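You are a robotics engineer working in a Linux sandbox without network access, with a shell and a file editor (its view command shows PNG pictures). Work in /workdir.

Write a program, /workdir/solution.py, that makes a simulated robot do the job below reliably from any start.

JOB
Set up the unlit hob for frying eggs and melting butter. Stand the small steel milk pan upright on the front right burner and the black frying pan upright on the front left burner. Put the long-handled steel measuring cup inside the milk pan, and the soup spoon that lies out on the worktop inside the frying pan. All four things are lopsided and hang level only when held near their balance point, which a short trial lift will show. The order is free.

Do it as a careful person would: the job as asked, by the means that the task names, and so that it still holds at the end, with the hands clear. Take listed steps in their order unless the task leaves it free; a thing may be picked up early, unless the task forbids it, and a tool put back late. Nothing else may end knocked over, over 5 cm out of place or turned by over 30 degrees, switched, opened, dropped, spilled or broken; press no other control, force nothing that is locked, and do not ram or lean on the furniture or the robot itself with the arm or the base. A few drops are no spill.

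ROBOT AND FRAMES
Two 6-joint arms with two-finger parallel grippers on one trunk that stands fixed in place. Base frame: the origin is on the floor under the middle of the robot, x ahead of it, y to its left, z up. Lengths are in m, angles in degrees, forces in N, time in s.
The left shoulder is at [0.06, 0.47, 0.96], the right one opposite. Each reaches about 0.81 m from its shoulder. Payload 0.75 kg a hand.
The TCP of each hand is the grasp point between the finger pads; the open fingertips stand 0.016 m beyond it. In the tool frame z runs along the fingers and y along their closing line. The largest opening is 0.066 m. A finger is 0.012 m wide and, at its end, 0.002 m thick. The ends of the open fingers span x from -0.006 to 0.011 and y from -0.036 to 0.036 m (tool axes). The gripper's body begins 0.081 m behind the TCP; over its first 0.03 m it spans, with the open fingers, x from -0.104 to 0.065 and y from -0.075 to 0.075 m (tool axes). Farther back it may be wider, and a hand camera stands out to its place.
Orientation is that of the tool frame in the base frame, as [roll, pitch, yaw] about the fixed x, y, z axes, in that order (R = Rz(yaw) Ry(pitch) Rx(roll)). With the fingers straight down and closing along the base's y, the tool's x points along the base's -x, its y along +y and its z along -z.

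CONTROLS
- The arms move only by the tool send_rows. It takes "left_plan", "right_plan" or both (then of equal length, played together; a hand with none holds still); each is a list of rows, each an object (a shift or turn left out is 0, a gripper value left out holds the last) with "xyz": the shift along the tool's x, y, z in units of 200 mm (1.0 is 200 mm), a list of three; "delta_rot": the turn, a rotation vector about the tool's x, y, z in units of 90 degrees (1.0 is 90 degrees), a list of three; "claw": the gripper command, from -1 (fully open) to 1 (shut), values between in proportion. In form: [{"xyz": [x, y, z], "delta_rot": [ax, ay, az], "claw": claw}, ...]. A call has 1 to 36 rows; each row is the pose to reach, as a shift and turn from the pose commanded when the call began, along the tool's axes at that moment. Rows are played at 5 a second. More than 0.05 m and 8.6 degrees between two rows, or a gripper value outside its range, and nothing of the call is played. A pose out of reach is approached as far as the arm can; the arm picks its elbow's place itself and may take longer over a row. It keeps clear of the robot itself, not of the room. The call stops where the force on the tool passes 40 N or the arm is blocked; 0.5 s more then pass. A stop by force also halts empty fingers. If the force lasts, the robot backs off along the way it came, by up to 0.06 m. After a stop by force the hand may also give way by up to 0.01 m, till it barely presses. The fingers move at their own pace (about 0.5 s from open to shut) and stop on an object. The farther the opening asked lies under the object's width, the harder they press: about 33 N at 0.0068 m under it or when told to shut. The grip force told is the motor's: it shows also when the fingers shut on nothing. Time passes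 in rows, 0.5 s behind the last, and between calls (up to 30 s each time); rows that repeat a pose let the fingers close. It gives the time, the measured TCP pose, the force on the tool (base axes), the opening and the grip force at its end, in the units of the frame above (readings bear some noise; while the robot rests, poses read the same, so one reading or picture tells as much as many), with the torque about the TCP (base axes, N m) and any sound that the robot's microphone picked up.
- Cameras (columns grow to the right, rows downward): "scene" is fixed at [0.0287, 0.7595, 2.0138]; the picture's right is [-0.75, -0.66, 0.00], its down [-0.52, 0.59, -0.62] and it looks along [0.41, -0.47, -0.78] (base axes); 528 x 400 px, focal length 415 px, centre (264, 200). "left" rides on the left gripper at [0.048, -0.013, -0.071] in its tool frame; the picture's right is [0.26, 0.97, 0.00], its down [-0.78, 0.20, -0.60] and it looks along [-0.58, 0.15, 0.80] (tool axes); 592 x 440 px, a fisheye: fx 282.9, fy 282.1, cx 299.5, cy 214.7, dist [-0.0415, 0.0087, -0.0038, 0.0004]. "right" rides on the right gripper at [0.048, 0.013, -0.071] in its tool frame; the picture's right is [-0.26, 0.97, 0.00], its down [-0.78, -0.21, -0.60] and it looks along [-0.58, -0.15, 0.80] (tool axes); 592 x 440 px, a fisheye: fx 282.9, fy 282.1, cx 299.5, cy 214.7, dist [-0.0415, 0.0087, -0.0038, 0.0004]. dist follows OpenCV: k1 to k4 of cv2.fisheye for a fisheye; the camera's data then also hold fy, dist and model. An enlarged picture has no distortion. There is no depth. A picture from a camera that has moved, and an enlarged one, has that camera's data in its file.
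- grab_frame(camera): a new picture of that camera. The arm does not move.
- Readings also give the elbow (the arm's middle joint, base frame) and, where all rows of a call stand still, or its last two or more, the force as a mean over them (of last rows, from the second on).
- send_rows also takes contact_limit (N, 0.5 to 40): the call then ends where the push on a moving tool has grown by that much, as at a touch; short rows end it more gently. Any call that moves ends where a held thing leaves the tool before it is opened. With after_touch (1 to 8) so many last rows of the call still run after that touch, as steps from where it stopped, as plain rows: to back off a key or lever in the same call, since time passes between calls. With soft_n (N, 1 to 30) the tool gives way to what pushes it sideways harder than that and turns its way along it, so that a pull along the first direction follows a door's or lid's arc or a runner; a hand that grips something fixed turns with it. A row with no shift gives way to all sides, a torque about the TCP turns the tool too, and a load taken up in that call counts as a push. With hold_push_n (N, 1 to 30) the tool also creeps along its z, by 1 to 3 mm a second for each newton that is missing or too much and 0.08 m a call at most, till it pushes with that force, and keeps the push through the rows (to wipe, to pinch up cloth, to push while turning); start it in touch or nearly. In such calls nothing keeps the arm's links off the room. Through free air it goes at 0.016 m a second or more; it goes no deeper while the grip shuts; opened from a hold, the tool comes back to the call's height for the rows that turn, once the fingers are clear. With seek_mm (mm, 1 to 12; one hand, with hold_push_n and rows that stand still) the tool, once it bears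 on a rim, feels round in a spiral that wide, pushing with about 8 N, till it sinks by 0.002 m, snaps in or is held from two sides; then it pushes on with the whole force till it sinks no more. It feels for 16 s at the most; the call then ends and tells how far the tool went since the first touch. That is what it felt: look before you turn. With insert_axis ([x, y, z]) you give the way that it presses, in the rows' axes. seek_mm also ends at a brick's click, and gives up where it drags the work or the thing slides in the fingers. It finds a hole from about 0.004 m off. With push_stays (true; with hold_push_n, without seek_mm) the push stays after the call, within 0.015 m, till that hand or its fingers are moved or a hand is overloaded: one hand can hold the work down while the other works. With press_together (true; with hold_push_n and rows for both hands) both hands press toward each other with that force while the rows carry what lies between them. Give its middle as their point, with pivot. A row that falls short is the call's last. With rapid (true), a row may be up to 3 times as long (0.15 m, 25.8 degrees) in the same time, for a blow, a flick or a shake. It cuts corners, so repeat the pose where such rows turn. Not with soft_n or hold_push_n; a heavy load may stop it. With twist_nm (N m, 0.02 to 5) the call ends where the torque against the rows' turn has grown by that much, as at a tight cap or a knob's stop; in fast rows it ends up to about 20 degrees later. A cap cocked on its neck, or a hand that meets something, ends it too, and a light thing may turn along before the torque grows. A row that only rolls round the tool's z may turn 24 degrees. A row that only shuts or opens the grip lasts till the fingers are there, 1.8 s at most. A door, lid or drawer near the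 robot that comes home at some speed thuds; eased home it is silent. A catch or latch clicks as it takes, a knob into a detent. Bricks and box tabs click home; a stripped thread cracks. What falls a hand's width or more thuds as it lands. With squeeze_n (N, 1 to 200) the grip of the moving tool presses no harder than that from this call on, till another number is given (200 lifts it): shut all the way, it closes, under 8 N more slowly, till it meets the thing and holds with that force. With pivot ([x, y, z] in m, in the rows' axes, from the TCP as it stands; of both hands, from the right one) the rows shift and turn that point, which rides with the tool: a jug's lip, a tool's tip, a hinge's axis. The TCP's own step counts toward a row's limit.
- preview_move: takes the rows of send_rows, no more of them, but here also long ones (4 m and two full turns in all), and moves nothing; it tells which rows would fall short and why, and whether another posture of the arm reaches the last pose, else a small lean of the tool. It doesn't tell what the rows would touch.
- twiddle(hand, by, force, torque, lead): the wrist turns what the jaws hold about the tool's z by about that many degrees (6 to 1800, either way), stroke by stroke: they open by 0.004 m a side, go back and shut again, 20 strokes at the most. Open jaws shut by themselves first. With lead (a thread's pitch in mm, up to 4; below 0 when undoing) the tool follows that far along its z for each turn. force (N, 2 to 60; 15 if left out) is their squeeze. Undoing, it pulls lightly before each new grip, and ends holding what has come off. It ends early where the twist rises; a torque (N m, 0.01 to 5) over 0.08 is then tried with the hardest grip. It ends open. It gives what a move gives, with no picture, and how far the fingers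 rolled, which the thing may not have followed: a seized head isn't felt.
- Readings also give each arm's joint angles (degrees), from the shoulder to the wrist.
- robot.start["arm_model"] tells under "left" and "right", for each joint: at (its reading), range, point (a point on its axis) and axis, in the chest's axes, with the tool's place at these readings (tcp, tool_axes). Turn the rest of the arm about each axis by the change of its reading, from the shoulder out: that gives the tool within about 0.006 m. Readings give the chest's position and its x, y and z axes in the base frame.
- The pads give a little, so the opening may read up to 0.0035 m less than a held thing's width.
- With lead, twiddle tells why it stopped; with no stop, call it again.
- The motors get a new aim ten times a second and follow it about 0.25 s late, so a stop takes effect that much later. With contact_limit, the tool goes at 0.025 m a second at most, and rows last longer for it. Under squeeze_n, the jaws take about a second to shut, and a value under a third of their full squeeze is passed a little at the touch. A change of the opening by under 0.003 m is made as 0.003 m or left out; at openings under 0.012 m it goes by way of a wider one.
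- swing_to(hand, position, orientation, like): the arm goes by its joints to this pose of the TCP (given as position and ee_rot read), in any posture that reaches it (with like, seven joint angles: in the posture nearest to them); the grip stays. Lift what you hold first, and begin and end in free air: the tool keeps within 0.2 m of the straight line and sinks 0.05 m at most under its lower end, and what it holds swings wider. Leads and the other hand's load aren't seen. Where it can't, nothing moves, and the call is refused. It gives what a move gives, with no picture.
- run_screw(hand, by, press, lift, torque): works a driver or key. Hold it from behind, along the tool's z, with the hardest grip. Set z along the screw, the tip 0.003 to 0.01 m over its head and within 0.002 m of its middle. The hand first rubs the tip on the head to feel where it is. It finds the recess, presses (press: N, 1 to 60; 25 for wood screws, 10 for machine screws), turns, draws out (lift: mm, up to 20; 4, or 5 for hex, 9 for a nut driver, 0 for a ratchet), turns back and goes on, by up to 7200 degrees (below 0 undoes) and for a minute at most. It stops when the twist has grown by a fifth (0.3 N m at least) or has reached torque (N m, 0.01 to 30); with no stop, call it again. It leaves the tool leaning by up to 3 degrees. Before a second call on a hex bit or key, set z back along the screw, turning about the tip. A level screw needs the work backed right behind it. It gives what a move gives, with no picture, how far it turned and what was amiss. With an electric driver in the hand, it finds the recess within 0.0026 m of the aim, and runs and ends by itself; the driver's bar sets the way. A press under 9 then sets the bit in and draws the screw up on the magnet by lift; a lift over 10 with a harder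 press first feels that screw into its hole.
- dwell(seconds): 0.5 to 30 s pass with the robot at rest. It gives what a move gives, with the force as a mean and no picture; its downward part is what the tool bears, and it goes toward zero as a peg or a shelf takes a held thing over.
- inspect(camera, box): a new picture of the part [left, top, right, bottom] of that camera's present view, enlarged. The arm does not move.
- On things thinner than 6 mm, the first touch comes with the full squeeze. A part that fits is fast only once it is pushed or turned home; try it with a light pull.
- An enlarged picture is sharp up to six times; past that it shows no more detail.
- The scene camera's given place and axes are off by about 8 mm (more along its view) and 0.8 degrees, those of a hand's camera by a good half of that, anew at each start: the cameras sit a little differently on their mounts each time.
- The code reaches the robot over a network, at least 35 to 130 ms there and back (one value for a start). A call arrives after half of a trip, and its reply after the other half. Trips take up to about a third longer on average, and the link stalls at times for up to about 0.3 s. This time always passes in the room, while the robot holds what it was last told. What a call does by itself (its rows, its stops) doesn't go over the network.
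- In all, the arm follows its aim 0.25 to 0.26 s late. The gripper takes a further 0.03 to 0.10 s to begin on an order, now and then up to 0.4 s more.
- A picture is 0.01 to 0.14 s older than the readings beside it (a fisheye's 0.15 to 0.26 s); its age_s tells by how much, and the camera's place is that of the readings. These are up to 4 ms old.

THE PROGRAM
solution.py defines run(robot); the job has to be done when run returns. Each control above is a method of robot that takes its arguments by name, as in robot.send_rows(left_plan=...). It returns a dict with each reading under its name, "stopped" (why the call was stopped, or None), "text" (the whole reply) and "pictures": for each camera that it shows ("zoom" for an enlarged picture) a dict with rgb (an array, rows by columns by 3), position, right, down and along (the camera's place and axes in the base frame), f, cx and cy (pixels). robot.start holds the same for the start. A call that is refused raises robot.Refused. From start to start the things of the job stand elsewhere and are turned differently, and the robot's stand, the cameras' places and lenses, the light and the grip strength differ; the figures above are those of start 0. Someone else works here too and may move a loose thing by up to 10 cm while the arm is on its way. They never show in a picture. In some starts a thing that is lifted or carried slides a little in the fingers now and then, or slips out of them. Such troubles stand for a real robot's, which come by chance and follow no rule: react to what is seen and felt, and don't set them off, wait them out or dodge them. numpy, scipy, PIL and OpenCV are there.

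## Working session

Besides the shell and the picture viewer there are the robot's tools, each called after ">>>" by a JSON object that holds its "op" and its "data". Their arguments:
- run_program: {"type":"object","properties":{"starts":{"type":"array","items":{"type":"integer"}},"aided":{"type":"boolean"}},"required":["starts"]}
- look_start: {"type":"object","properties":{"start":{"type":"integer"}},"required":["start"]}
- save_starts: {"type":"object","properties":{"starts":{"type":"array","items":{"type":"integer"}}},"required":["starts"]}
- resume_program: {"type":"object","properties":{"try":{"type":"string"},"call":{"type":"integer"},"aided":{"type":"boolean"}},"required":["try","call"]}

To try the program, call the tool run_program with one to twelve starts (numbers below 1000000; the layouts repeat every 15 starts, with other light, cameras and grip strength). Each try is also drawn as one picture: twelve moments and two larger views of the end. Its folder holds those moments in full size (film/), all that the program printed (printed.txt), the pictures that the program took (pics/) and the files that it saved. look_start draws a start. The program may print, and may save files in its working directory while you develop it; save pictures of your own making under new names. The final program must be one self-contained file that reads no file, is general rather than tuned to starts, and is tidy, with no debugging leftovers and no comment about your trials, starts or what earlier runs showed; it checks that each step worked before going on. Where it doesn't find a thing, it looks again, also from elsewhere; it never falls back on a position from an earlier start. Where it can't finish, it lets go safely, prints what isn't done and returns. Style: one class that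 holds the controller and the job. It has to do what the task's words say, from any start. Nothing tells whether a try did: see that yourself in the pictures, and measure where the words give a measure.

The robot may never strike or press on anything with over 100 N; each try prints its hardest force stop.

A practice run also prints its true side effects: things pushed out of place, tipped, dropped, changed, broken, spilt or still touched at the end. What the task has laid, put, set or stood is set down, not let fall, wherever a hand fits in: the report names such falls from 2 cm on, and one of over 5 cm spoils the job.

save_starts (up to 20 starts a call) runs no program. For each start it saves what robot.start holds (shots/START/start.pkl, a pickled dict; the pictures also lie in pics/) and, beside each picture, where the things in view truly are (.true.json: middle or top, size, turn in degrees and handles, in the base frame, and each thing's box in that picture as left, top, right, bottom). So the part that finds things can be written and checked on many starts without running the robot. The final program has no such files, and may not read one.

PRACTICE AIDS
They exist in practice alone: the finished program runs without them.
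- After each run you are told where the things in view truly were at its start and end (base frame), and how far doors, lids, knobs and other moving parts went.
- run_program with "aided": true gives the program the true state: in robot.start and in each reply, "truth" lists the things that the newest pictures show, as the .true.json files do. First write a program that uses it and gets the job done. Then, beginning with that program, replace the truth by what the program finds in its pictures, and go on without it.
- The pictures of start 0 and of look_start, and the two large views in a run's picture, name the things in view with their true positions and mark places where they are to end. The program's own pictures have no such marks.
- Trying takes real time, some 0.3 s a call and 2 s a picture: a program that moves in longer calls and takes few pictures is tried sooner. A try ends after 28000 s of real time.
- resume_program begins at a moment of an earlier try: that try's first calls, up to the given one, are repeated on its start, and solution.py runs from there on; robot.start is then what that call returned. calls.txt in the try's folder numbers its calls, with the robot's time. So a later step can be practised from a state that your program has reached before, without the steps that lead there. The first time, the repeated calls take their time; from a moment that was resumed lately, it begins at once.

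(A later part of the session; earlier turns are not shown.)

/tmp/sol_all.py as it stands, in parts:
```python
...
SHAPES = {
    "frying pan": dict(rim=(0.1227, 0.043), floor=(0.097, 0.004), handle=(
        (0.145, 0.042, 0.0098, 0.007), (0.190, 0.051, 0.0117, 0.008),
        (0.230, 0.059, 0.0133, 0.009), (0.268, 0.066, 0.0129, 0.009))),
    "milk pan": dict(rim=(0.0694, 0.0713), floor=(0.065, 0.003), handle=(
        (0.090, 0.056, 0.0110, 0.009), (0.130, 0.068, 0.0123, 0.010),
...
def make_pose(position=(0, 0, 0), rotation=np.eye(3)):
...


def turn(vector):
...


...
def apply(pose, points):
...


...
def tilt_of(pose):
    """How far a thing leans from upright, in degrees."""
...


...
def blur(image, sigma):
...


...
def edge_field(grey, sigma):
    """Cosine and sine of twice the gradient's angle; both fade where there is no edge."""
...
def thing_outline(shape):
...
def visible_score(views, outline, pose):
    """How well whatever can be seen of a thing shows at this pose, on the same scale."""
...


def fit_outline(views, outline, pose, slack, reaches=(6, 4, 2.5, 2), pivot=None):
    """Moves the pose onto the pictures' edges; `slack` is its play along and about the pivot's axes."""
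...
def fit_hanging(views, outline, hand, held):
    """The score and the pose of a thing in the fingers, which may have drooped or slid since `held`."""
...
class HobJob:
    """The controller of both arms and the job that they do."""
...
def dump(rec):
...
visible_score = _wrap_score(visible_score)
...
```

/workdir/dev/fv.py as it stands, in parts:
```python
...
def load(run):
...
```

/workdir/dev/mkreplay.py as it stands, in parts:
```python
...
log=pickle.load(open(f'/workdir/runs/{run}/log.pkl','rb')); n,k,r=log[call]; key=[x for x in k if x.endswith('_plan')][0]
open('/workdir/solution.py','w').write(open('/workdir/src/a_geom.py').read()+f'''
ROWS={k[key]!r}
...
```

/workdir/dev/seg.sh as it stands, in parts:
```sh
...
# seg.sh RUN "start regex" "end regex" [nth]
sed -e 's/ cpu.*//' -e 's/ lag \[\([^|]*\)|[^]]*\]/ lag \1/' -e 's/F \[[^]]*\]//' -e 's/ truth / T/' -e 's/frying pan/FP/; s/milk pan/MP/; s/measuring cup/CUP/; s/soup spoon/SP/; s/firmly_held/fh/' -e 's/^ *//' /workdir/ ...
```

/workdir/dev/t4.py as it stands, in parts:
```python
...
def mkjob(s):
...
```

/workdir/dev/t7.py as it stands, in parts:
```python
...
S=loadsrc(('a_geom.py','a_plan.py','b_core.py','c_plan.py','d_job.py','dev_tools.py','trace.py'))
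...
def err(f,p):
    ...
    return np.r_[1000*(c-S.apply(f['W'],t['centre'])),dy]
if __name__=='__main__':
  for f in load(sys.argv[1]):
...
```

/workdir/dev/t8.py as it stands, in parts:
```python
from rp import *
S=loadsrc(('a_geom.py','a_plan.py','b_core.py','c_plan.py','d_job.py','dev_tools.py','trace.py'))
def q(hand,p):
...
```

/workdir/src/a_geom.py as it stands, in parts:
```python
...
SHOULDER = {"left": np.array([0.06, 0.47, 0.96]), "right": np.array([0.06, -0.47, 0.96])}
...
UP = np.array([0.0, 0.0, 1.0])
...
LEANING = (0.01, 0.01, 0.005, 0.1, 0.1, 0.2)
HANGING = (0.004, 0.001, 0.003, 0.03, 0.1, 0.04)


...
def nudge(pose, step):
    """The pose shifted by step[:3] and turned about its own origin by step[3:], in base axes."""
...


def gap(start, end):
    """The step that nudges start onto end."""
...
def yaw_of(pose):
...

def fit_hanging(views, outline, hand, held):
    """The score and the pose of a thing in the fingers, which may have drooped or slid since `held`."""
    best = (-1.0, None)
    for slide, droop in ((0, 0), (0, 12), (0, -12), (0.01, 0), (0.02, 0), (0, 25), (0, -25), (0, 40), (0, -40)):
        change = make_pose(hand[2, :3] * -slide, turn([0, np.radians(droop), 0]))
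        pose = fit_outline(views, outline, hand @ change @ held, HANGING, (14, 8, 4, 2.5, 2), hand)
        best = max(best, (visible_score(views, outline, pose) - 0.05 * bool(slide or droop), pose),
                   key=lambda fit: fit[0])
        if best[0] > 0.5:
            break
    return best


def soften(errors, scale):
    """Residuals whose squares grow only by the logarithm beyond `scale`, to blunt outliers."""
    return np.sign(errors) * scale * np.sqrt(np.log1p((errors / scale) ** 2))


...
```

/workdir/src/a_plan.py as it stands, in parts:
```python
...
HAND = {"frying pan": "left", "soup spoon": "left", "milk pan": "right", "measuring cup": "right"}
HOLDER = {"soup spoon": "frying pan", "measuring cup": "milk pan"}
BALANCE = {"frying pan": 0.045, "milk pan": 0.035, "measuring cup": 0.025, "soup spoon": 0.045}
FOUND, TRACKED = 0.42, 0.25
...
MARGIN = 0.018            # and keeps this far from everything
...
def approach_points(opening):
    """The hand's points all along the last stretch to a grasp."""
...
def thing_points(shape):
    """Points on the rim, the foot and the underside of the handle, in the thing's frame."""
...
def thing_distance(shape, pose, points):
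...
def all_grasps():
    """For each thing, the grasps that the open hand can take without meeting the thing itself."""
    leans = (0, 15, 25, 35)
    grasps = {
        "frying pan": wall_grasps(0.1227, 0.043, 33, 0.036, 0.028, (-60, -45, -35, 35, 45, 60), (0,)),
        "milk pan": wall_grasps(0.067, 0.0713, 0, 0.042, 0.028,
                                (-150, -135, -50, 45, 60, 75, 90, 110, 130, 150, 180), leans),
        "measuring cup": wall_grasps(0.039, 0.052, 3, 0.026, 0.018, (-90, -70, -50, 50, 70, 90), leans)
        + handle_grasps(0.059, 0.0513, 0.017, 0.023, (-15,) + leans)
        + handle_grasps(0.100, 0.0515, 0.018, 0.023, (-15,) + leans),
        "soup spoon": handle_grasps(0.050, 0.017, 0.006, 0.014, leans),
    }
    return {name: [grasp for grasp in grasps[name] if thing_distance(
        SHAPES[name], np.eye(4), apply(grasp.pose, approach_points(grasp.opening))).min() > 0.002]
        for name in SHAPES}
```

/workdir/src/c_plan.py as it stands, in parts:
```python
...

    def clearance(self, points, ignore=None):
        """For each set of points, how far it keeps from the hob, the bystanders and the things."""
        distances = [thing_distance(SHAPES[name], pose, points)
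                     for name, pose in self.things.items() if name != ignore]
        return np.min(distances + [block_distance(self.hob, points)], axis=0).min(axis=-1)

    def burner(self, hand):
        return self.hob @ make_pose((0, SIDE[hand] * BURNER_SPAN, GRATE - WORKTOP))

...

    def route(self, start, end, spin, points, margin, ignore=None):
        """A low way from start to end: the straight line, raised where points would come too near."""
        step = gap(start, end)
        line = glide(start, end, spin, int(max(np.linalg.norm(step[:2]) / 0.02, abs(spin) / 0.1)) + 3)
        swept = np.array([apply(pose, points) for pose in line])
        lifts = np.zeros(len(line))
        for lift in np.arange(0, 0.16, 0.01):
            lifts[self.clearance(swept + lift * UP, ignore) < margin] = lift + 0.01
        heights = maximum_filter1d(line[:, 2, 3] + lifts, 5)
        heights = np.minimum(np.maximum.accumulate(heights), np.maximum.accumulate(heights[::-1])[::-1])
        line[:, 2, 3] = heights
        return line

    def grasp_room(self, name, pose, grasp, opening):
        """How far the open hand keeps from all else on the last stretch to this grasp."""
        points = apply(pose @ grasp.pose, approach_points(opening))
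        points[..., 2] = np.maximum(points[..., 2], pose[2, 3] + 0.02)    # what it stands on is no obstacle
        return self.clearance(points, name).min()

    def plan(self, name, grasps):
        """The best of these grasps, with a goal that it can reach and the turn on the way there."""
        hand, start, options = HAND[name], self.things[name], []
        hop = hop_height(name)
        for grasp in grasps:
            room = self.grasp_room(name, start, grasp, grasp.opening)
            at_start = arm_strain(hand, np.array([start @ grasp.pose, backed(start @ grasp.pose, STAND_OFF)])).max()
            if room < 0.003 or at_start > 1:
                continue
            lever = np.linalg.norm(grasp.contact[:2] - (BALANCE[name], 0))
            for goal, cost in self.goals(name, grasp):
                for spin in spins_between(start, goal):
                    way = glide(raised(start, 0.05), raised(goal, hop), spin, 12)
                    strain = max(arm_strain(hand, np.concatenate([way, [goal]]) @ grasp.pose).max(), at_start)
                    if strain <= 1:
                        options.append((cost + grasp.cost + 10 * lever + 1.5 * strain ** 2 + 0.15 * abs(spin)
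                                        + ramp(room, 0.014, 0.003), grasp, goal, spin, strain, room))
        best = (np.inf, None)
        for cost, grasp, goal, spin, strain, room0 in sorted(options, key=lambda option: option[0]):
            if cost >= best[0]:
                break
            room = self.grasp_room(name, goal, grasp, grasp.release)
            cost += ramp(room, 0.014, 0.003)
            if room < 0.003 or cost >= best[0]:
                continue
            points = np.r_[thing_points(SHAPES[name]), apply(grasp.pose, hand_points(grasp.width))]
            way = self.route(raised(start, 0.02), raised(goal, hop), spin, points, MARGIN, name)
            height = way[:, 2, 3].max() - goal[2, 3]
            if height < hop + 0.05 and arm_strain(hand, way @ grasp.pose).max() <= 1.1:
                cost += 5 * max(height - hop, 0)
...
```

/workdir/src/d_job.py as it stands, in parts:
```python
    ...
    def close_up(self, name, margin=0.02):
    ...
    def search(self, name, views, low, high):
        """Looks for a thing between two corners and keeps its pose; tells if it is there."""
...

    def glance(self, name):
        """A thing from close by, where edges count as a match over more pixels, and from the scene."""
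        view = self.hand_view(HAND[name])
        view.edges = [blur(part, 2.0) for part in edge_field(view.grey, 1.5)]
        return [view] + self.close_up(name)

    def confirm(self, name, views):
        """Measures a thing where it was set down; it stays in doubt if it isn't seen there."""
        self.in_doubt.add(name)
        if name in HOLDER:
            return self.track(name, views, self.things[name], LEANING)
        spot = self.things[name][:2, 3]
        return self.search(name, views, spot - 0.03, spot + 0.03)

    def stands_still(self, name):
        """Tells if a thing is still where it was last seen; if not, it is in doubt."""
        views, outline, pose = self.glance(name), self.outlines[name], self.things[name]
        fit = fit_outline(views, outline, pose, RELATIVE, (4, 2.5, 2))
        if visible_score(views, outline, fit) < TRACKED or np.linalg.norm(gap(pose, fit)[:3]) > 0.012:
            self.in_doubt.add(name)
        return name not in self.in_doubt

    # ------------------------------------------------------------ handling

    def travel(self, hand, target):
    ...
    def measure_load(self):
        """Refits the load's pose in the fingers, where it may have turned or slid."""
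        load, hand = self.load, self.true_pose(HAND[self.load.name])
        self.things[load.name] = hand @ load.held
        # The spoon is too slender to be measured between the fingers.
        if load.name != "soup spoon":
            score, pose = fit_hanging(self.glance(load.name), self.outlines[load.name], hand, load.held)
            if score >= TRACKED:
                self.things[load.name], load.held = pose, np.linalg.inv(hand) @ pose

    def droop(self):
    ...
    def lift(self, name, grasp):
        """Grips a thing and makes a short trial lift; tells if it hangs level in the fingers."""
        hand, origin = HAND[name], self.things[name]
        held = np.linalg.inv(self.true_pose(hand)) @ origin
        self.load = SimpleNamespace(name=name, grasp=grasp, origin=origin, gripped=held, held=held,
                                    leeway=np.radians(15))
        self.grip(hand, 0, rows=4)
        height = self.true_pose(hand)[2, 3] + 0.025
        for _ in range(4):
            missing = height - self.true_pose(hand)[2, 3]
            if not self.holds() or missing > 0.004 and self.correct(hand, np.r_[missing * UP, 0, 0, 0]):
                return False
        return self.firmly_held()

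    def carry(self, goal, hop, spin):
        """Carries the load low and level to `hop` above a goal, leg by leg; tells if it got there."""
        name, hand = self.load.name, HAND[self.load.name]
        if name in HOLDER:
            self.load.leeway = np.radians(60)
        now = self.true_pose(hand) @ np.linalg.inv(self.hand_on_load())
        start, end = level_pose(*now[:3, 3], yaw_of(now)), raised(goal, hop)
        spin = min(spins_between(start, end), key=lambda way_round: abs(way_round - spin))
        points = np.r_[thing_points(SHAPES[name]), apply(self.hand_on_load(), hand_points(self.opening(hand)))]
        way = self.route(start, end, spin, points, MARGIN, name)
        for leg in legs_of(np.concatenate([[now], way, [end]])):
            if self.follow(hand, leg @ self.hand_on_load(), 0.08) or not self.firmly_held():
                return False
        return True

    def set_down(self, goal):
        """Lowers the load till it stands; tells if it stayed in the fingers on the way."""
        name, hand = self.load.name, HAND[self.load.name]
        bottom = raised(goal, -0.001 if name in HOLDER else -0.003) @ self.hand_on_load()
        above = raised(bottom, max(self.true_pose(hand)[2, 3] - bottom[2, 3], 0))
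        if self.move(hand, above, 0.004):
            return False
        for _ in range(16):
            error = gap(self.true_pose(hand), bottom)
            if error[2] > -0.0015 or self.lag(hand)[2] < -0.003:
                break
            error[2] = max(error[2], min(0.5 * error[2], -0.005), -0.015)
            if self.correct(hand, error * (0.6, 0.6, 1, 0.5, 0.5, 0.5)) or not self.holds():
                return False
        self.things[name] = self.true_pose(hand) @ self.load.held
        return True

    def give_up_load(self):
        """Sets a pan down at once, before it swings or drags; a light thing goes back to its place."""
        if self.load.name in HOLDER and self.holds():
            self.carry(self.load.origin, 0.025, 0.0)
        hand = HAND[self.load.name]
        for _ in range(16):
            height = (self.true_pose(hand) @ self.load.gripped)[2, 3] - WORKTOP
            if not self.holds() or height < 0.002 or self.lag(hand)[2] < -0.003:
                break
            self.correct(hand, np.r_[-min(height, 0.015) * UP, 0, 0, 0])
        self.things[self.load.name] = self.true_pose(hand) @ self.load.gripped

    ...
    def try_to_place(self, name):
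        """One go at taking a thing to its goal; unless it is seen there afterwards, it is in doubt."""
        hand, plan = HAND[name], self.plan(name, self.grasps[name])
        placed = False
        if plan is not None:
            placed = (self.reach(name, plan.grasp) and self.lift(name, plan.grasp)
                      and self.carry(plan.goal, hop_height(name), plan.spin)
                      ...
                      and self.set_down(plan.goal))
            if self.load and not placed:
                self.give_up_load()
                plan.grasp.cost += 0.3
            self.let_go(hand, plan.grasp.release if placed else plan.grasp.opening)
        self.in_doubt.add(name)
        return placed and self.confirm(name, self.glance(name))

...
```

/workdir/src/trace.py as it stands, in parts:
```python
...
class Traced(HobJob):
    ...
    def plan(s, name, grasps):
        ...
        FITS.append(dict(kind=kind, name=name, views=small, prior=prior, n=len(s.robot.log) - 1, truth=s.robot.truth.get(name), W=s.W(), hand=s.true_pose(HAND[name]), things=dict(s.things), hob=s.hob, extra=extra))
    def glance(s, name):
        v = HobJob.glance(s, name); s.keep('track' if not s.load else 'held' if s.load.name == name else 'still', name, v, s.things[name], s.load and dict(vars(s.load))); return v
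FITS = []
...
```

View /tmp/v.png

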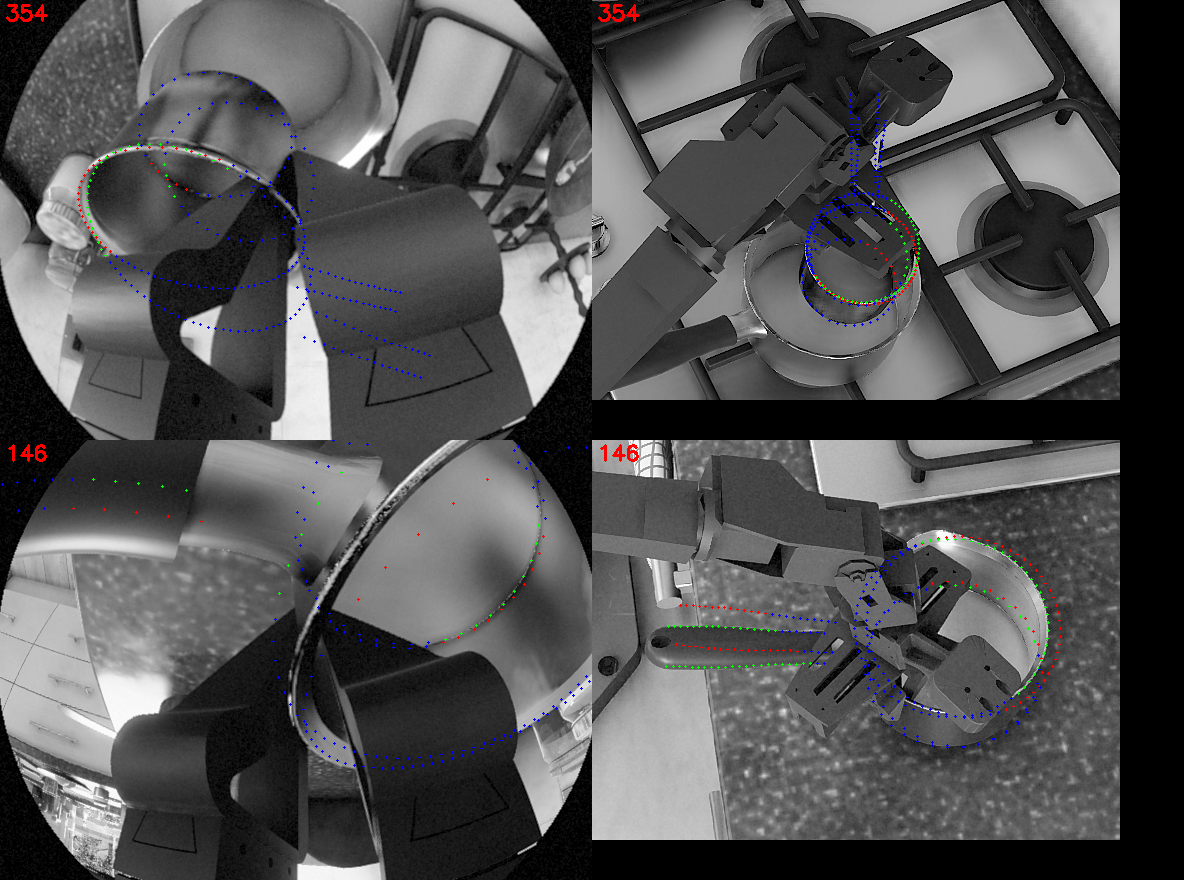

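```bash
cd /workdir/dev && cat > t12.py <<'E'
from t7 import *
import glob
from multiprocessing import Pool
def variants(hand):
    up=hand[2,:3]
    return [S.make_pose(-up*sl,S.turn(np.radians(d)*np.array([0,1,0])+np.radians(y)*up)) for sl,d,y in ((0,0,5),(0,0,-5),(0,12,0),(0,-12,0),(.012,0,0),(.024,0,0),(0,25,0),(0,-25,0),(0,40,0),(0,-40,0))]
def est(V,o,hand,anchor,slack,bonus,reach):
    def fit(h):
        p=S.fit_outline(V,o,hand@h,slack,reach,hand); return S.visible_score(V,o,p),p
    sc,p=fit(anchor)
    if sc<0.58:
        R=[fit(c@anchor) for c in variants(hand)]
        pen=[.02,.02]+[bonus]*8
        k=int(np.argmax([r[0]-q for r,q in zip(R,pen)]))
        if R[k][0]-pen[k]>sc and R[k][0]>.3: return R[k][1],np.linalg.inv(hand)@R[k][1]
    return (p if sc>.25 else hand@anchor),anchor
CFG={'old':None,'a':(S.HANGING,.08,(14,8,4,2.5,2)),'b':((.002,.001,.0015,.02,.05,.04),.08,(14,8,4,2.5,2)),'c':((.0012,.001,.001,.015,.025,.03),.08,(10,6,3,2))}
def one(run):
    out=[]; F=[f for f in load(run) if f['kind']=='held']
    for f in F: f['views'][0].edges=[S.blur(p,2.0) for p in S.edge_field(f['views'][0].grey,1.5)]
    for c,cfg in CFG.items():
        key=None
        for i,f in enumerate(F):
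            o=S.thing_outline(S.SHAPES[f['name']]); g=f['extra']['gripped']
            if key is None or not np.allclose(key,g): key=g; anchor=g
            if cfg is None: p=S.fit_hanging(f['views'],o,f['hand'],f['extra']['held'])[1]
            else: p,anchor=est(f['views'],o,f['hand'],anchor,*cfg)
            e=err(f,p); slide=1000*S.apply(np.linalg.inv(f['hand'])@p-g,f['extra']['grasp'].contact)[2]
            out.append((c,f['name'],run,f['n'],np.hypot(*e[:2]),e[2],e[3],S.tilt_of(p)-f['truth']['tilt'],slide))
    return out
if __name__=='__main__':
    runs=[d.split('/')[-1] for d in sorted(glob.glob('/workdir/runs/010*'))]
    R=sum(Pool(2).map(one,runs),[]); pickle.dump(R,open('/tmp/t12.pkl','wb'))
    for nm in ('frying pan','milk pan','measuring cup'):
        for c in CFG:
            E=np.array([r[4:] for r in R if r[0]==c and r[1]==nm]); A=np.abs(E[:,:4])
            print(nm[:6],c,[np.percentile(A,p,axis=0).round(1).tolist() for p in (50,90,100)],'slide',np.sort(E[:,4])[[0,-3,-2,-1]].round().tolist())
E
time OMP_NUM_THREADS=1 python3 t12.py
```

```text
frying old [[2.1, 1.7, 0.5, 0.6], [9.7, 5.8, 6.9, 1.4], [11.0, 7.3, 7.7, 2.9]] slide [-7.0, 4.0, 5.0, 26.0]
frying a [[1.6, 1.4, 0.3, 0.5], [4.0, 6.3, 1.1, 0.9], [11.0, 7.7, 5.8, 2.9]] slide [-4.0, 4.0, 5.0, 27.0]
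frying b [[1.7, 1.7, 0.3, 0.5], [3.8, 6.4, 1.0, 1.3], [11.1, 7.3, 5.8, 2.5]] slide [-3.0, 3.0, 4.0, 26.0]
frying c [[1.4, 1.9, 0.4, 0.5], [2.9, 6.2, 1.1, 1.2], [12.8, 7.3, 5.6, 2.3]] slide [-1.0, 2.0, 4.0, 26.0]
milk p old [[2.0, 2.4, 1.0, 0.5], [4.6, 7.6, 2.7, 2.9], [9.3, 13.8, 5.9, 4.5]] slide [-10.0, 7.0, 7.0, 8.0]
milk p a [[1.8, 1.5, 0.6, 0.7], [4.7, 5.6, 2.0, 1.8], [7.0, 12.7, 4.8, 3.2]] slide [-14.0, 1.0, 2.0, 3.0]
milk p b [[1.7, 1.3, 0.6, 0.6], [3.7, 4.9, 1.4, 1.6], [6.8, 5.6, 4.5, 2.9]] slide [-8.0, 1.0, 1.0, 3.0]
milk p c [[1.4, 1.0, 0.6, 0.6], [3.9, 4.3, 1.7, 1.6], [5.3, 5.7, 2.8, 2.7]] slide [-5.0, 1.0, 2.0, 2.0]
measur old [[2.0, 1.4, 0.9, 0.8], [3.9, 3.6, 3.2, 3.0], [6.8, 18.6, 5.4, 14.3]] slide [-12.0, 6.0, 6.0, 6.0]
measur a [[2.1, 1.1, 0.8, 0.7], [4.9, 3.9, 4.0, 2.0], [6.9, 6.0, 9.2, 5.5]] slide [-4.0, 5.0, 6.0, 7.0]
measur b [[2.0, 1.0, 0.9, 0.7], [3.3, 3.8, 3.2, 1.8], [7.1, 5.9, 7.5, 3.5]] slide [-3.0, 3.0, 3.0, 3.0]
measur c [[2.1, 1.1, 0.8, 0.7], [3.9, 3.5, 5.0, 1.8], [7.0, 5.2, 10.6, 5.8]] slide [-3.0, 3.0, 3.0, 3.0]
real	5m29.122s
user	10m42.892s
sys	0m1.002s
```

```bash
cd /workdir/src && python3 - <<'E'
s=open('a_geom.py').read()
a=s.index('def fit_hanging'); b=s.index('def soften(')
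s=s[:a]+'''def fit_hanging(views, outline, hand, seat):
    """Fits a thing in the fingers: its score, its pose, and if it has left this seat in them."""
    upward, best = hand[2, :3], (-1.0, None, False)
    for slide, droop, twist in SLIPS:
        spin = np.radians(twist * upward + (0, droop, 0))
        guess = hand @ make_pose(-slide * upward, turn(spin)) @ seat
        pose = fit_outline(views, outline, guess, HANGING, (12, 7, 4, 2), hand)
        handicap = 0.08 if slide or droop else 0.02 if twist else 0.0
        score = visible_score(views, outline, pose) - handicap
        if score > best[0]:
            best = score, pose, handicap > 0
        if best[0] > 0.55:
            break
    return best


'''+s[b:]
s=s.replace('HANGING = (0.004, 0.001, 0.003, 0.03, 0.1, 0.04)\n','''HANGING = (0.0017, 0.001, 0.0013, 0.018, 0.04, 0.035)
# How a thing may have shifted in the fingers: slid down, drooped or twisted (degrees).
SLIPS = ((0, 0, 0), (0, 0, 5), (0, 0, -5), (0, 12, 0), (0, -12, 0), (0.012, 0, 0), (0.024, 0, 0),
         (0, 25, 0), (0, -25, 0), (0, 40, 0), (0, -40, 0))
''')
open('a_geom.py','w').write(s)

s=open('d_job.py').read()
s=s.replace('''            score, pose = fit_hanging(self.glance(load.name), self.outlines[load.name], hand, load.held)
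            if score >= TRACKED:
                self.things[load.name], load.held = pose, np.linalg.inv(hand) @ pose
''','''            score, pose, shifted = fit_hanging(self.glance(load.name), self.outlines[load.name], hand, load.seat)
            if score >= TRACKED:
                self.things[load.name], load.held = pose, np.linalg.inv(hand) @ pose
                if shifted:
                    load.seat = load.held
''')
s=s.replace('gripped=held, held=held,\n                                    leeway','gripped=held, seat=held, held=held,\n                                    cargo=self.cargo(name), leeway')
s=s.replace('points, MARGIN, name)','points, MARGIN, self.load.cargo)')
a=s.index('    def stands_still'); b=s.index('    # ------------------------------------------------------------ handling')
s=s[:a]+'''    def stands_still(self, name):
        """Tells if a pan is where it was, or at least isn't seen anywhere else near by."""
        before, views = self.things[name], self.glance(name, 0.1)
        if visible_score(views, self.outlines[name], before) < 0.4:
            self.search(name, views, before[:2, 3] - 0.12, before[:2, 3] + 0.12)
        if np.linalg.norm(gap(before, self.things[name])[:3]) > 0.012:
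            self.in_doubt.add(name)
        return name not in self.in_doubt

'''+s[b:]
s=s.replace('def glance(self, name):','def glance(self, name, margin=0.02):').replace('return [view] + self.close_up(name)','return [view] + self.close_up(name, margin)')
s=s.replace('for _ in range(16):\n            height','for _ in range(24):\n            height').replace('-min(height, 0.015) * UP','-min(height, 0.008) * UP')
s=s.replace('''                self.give_up_load()
                plan.grasp.cost += 0.3
''','''                self.give_up_load()
                for grasp in self.grasps[name]:
                    grasp.cost += 5 * grasp.lever + 0.1 * (grasp is plan.grasp)
''')
s=s.replace("        self.in_doubt.add(name)\n        return placed and","        self.in_doubt.update(cargo)\n        return placed and")
s=s.replace("        hand, plan = HAND[name], self.plan(name, self.grasps[name])\n","        hand, cargo, plan = HAND[name], self.cargo(name), self.plan(name, self.grasps[name])\n")
open('d_job.py','w').write(s)

s=open('c_plan.py').read()
s=s.replace('def clearance(self, points, ignore=None):','def clearance(self, points, ignore=()):').replace('if name != ignore]','if name not in ignore]').replace('margin, ignore=None):','margin, ignore=()):')
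s=s.replace('def grasp_room(self, name, pose, grasp, opening):','def room(self, pose, grasp, opening, ignore):').replace('return self.clearance(points, name).min()','return self.clearance(points, ignore).min()')
s=s.replace('self.grasp_room(name, start, grasp, grasp.opening)','self.room(start, grasp, grasp.opening, [name])').replace('self.grasp_room(name, goal, grasp, grasp.release)','self.room(goal, grasp, grasp.release, self.cargo(name))').replace('points, MARGIN, name)','points, MARGIN, self.cargo(name))')
s=s.replace("            lever = np.linalg.norm(grasp.contact[:2] - (BALANCE[name], 0))\n","").replace('grasp.cost + 10 * lever','grasp.cost + 10 * grasp.lever')
s=s.replace('''    def burner(self''','''    def cargo(self, name):
        """A thing together with whatever lies in it."""
        inward, radius = np.linalg.inv(self.things[name]), SHAPES[name]["rim"][0]
        return [name] + [other for other in HOLDER if HOLDER[other] == name and other in self.things
                         and np.linalg.norm(apply(inward, self.things[other][:3, 3])) < radius]

    def burner(self''')
open('c_plan.py','w').write(s)
s=open('a_plan.py').read()
a=s.index('    return {name: [grasp for grasp')
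s=s[:a]+'''    for name, shape in SHAPES.items():
        for grasp in grasps[name]:
            grasp.lever = np.linalg.norm(grasp.contact[:2] - (BALANCE[name], 0))
        grasps[name] = [grasp for grasp in grasps[name] if thing_distance(
            shape, np.linalg.inv(grasp.pose), approach_points(grasp.opening)).min() > 0.002]
    return grasps
'''
open('a_plan.py','w').write(s)
s=open('trace.py').read()
s=s.replace("def glance(s, name):\n        v = HobJob.glance(s, name)","def glance(s, name, *a):\n        v = HobJob.glance(s, name, *a)")
open('trace.py','w').write(s)
E
cd ../dev && cat > t13.py <<'E'
from t4 import *
from multiprocessing import Pool
def one(a):
    s,n,k=a; rng=np.random.default_rng(hash((s,k,len(n)))%2**31); job=mkjob(s)
    if n not in job.things: return None
    if n in S.HOLDER:
        h=S.HOLDER[n]; job.things[h]=job.plan(h,job.grasps[h]).goal
    p0=job.things[n]
    for _ in range(200):
        a=rng.uniform(0,2*np.pi); d=rng.uniform(.04,.10); p=S.nudge(p0,np.r_[d*np.cos(a),d*np.sin(a),0,0,0,rng.uniform(-.3,.3)])
        pts=S.apply(p,S.thing_points(S.SHAPES[n])); mid=S.apply(p,(S.BALANCE[n],0,0))
        if job.clearance(pts,[n])>.008 and min(mid[0],p[0,3])>job.hob[0,3]+S.COUNTER_FRONT+.03: break
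    else: return None
    job.things[n]=p; r=job.plan(n,job.grasps[n])
    return s,n,r is not None,np.round(p[:2,3],2).tolist(),round(np.degrees(S.yaw_of(p))),round(float(np.hypot(*(p[:2,3]-S.SHOULDER[S.HAND[n]][:2]))),2)
if __name__=='__main__':
    R=[r for r in Pool(2).map(one,[(s,n,k) for s in range(15) for n in S.SHAPES for k in range(6)]) if r]
    for n in S.SHAPES: print(n,sum(r[2] for r in R if r[1]==n),sum(r[1]==n for r in R),[(r[0],)+r[3:] for r in R if r[1]==n and not r[2]])
E
time OMP_NUM_THREADS=1 python3 t13.py
```

```text
frying pan 85 90 [(0, [0.68, 0.54], -178, 0.62), (1, [0.63, 0.41], 82, 0.58), (2, [0.63, 0.49], 107, 0.57), (10, [0.63, 0.5], 89, 0.57), (14, [0.58, 0.56], 80, 0.52)]
milk pan 88 90 [(5, [0.44, -0.52], -21, 0.39), (5, [0.43, -0.58], -5, 0.38)]
measuring cup 89 90 [(12, [0.58, -0.62], -104, 0.54)]
soup spoon 88 90 [(0, [0.67, 0.66], 77, 0.63), (0, [0.62, 0.7], 70, 0.61)]
real	3m2.890s
user	5m22.047s
sys	0m3.132s
```

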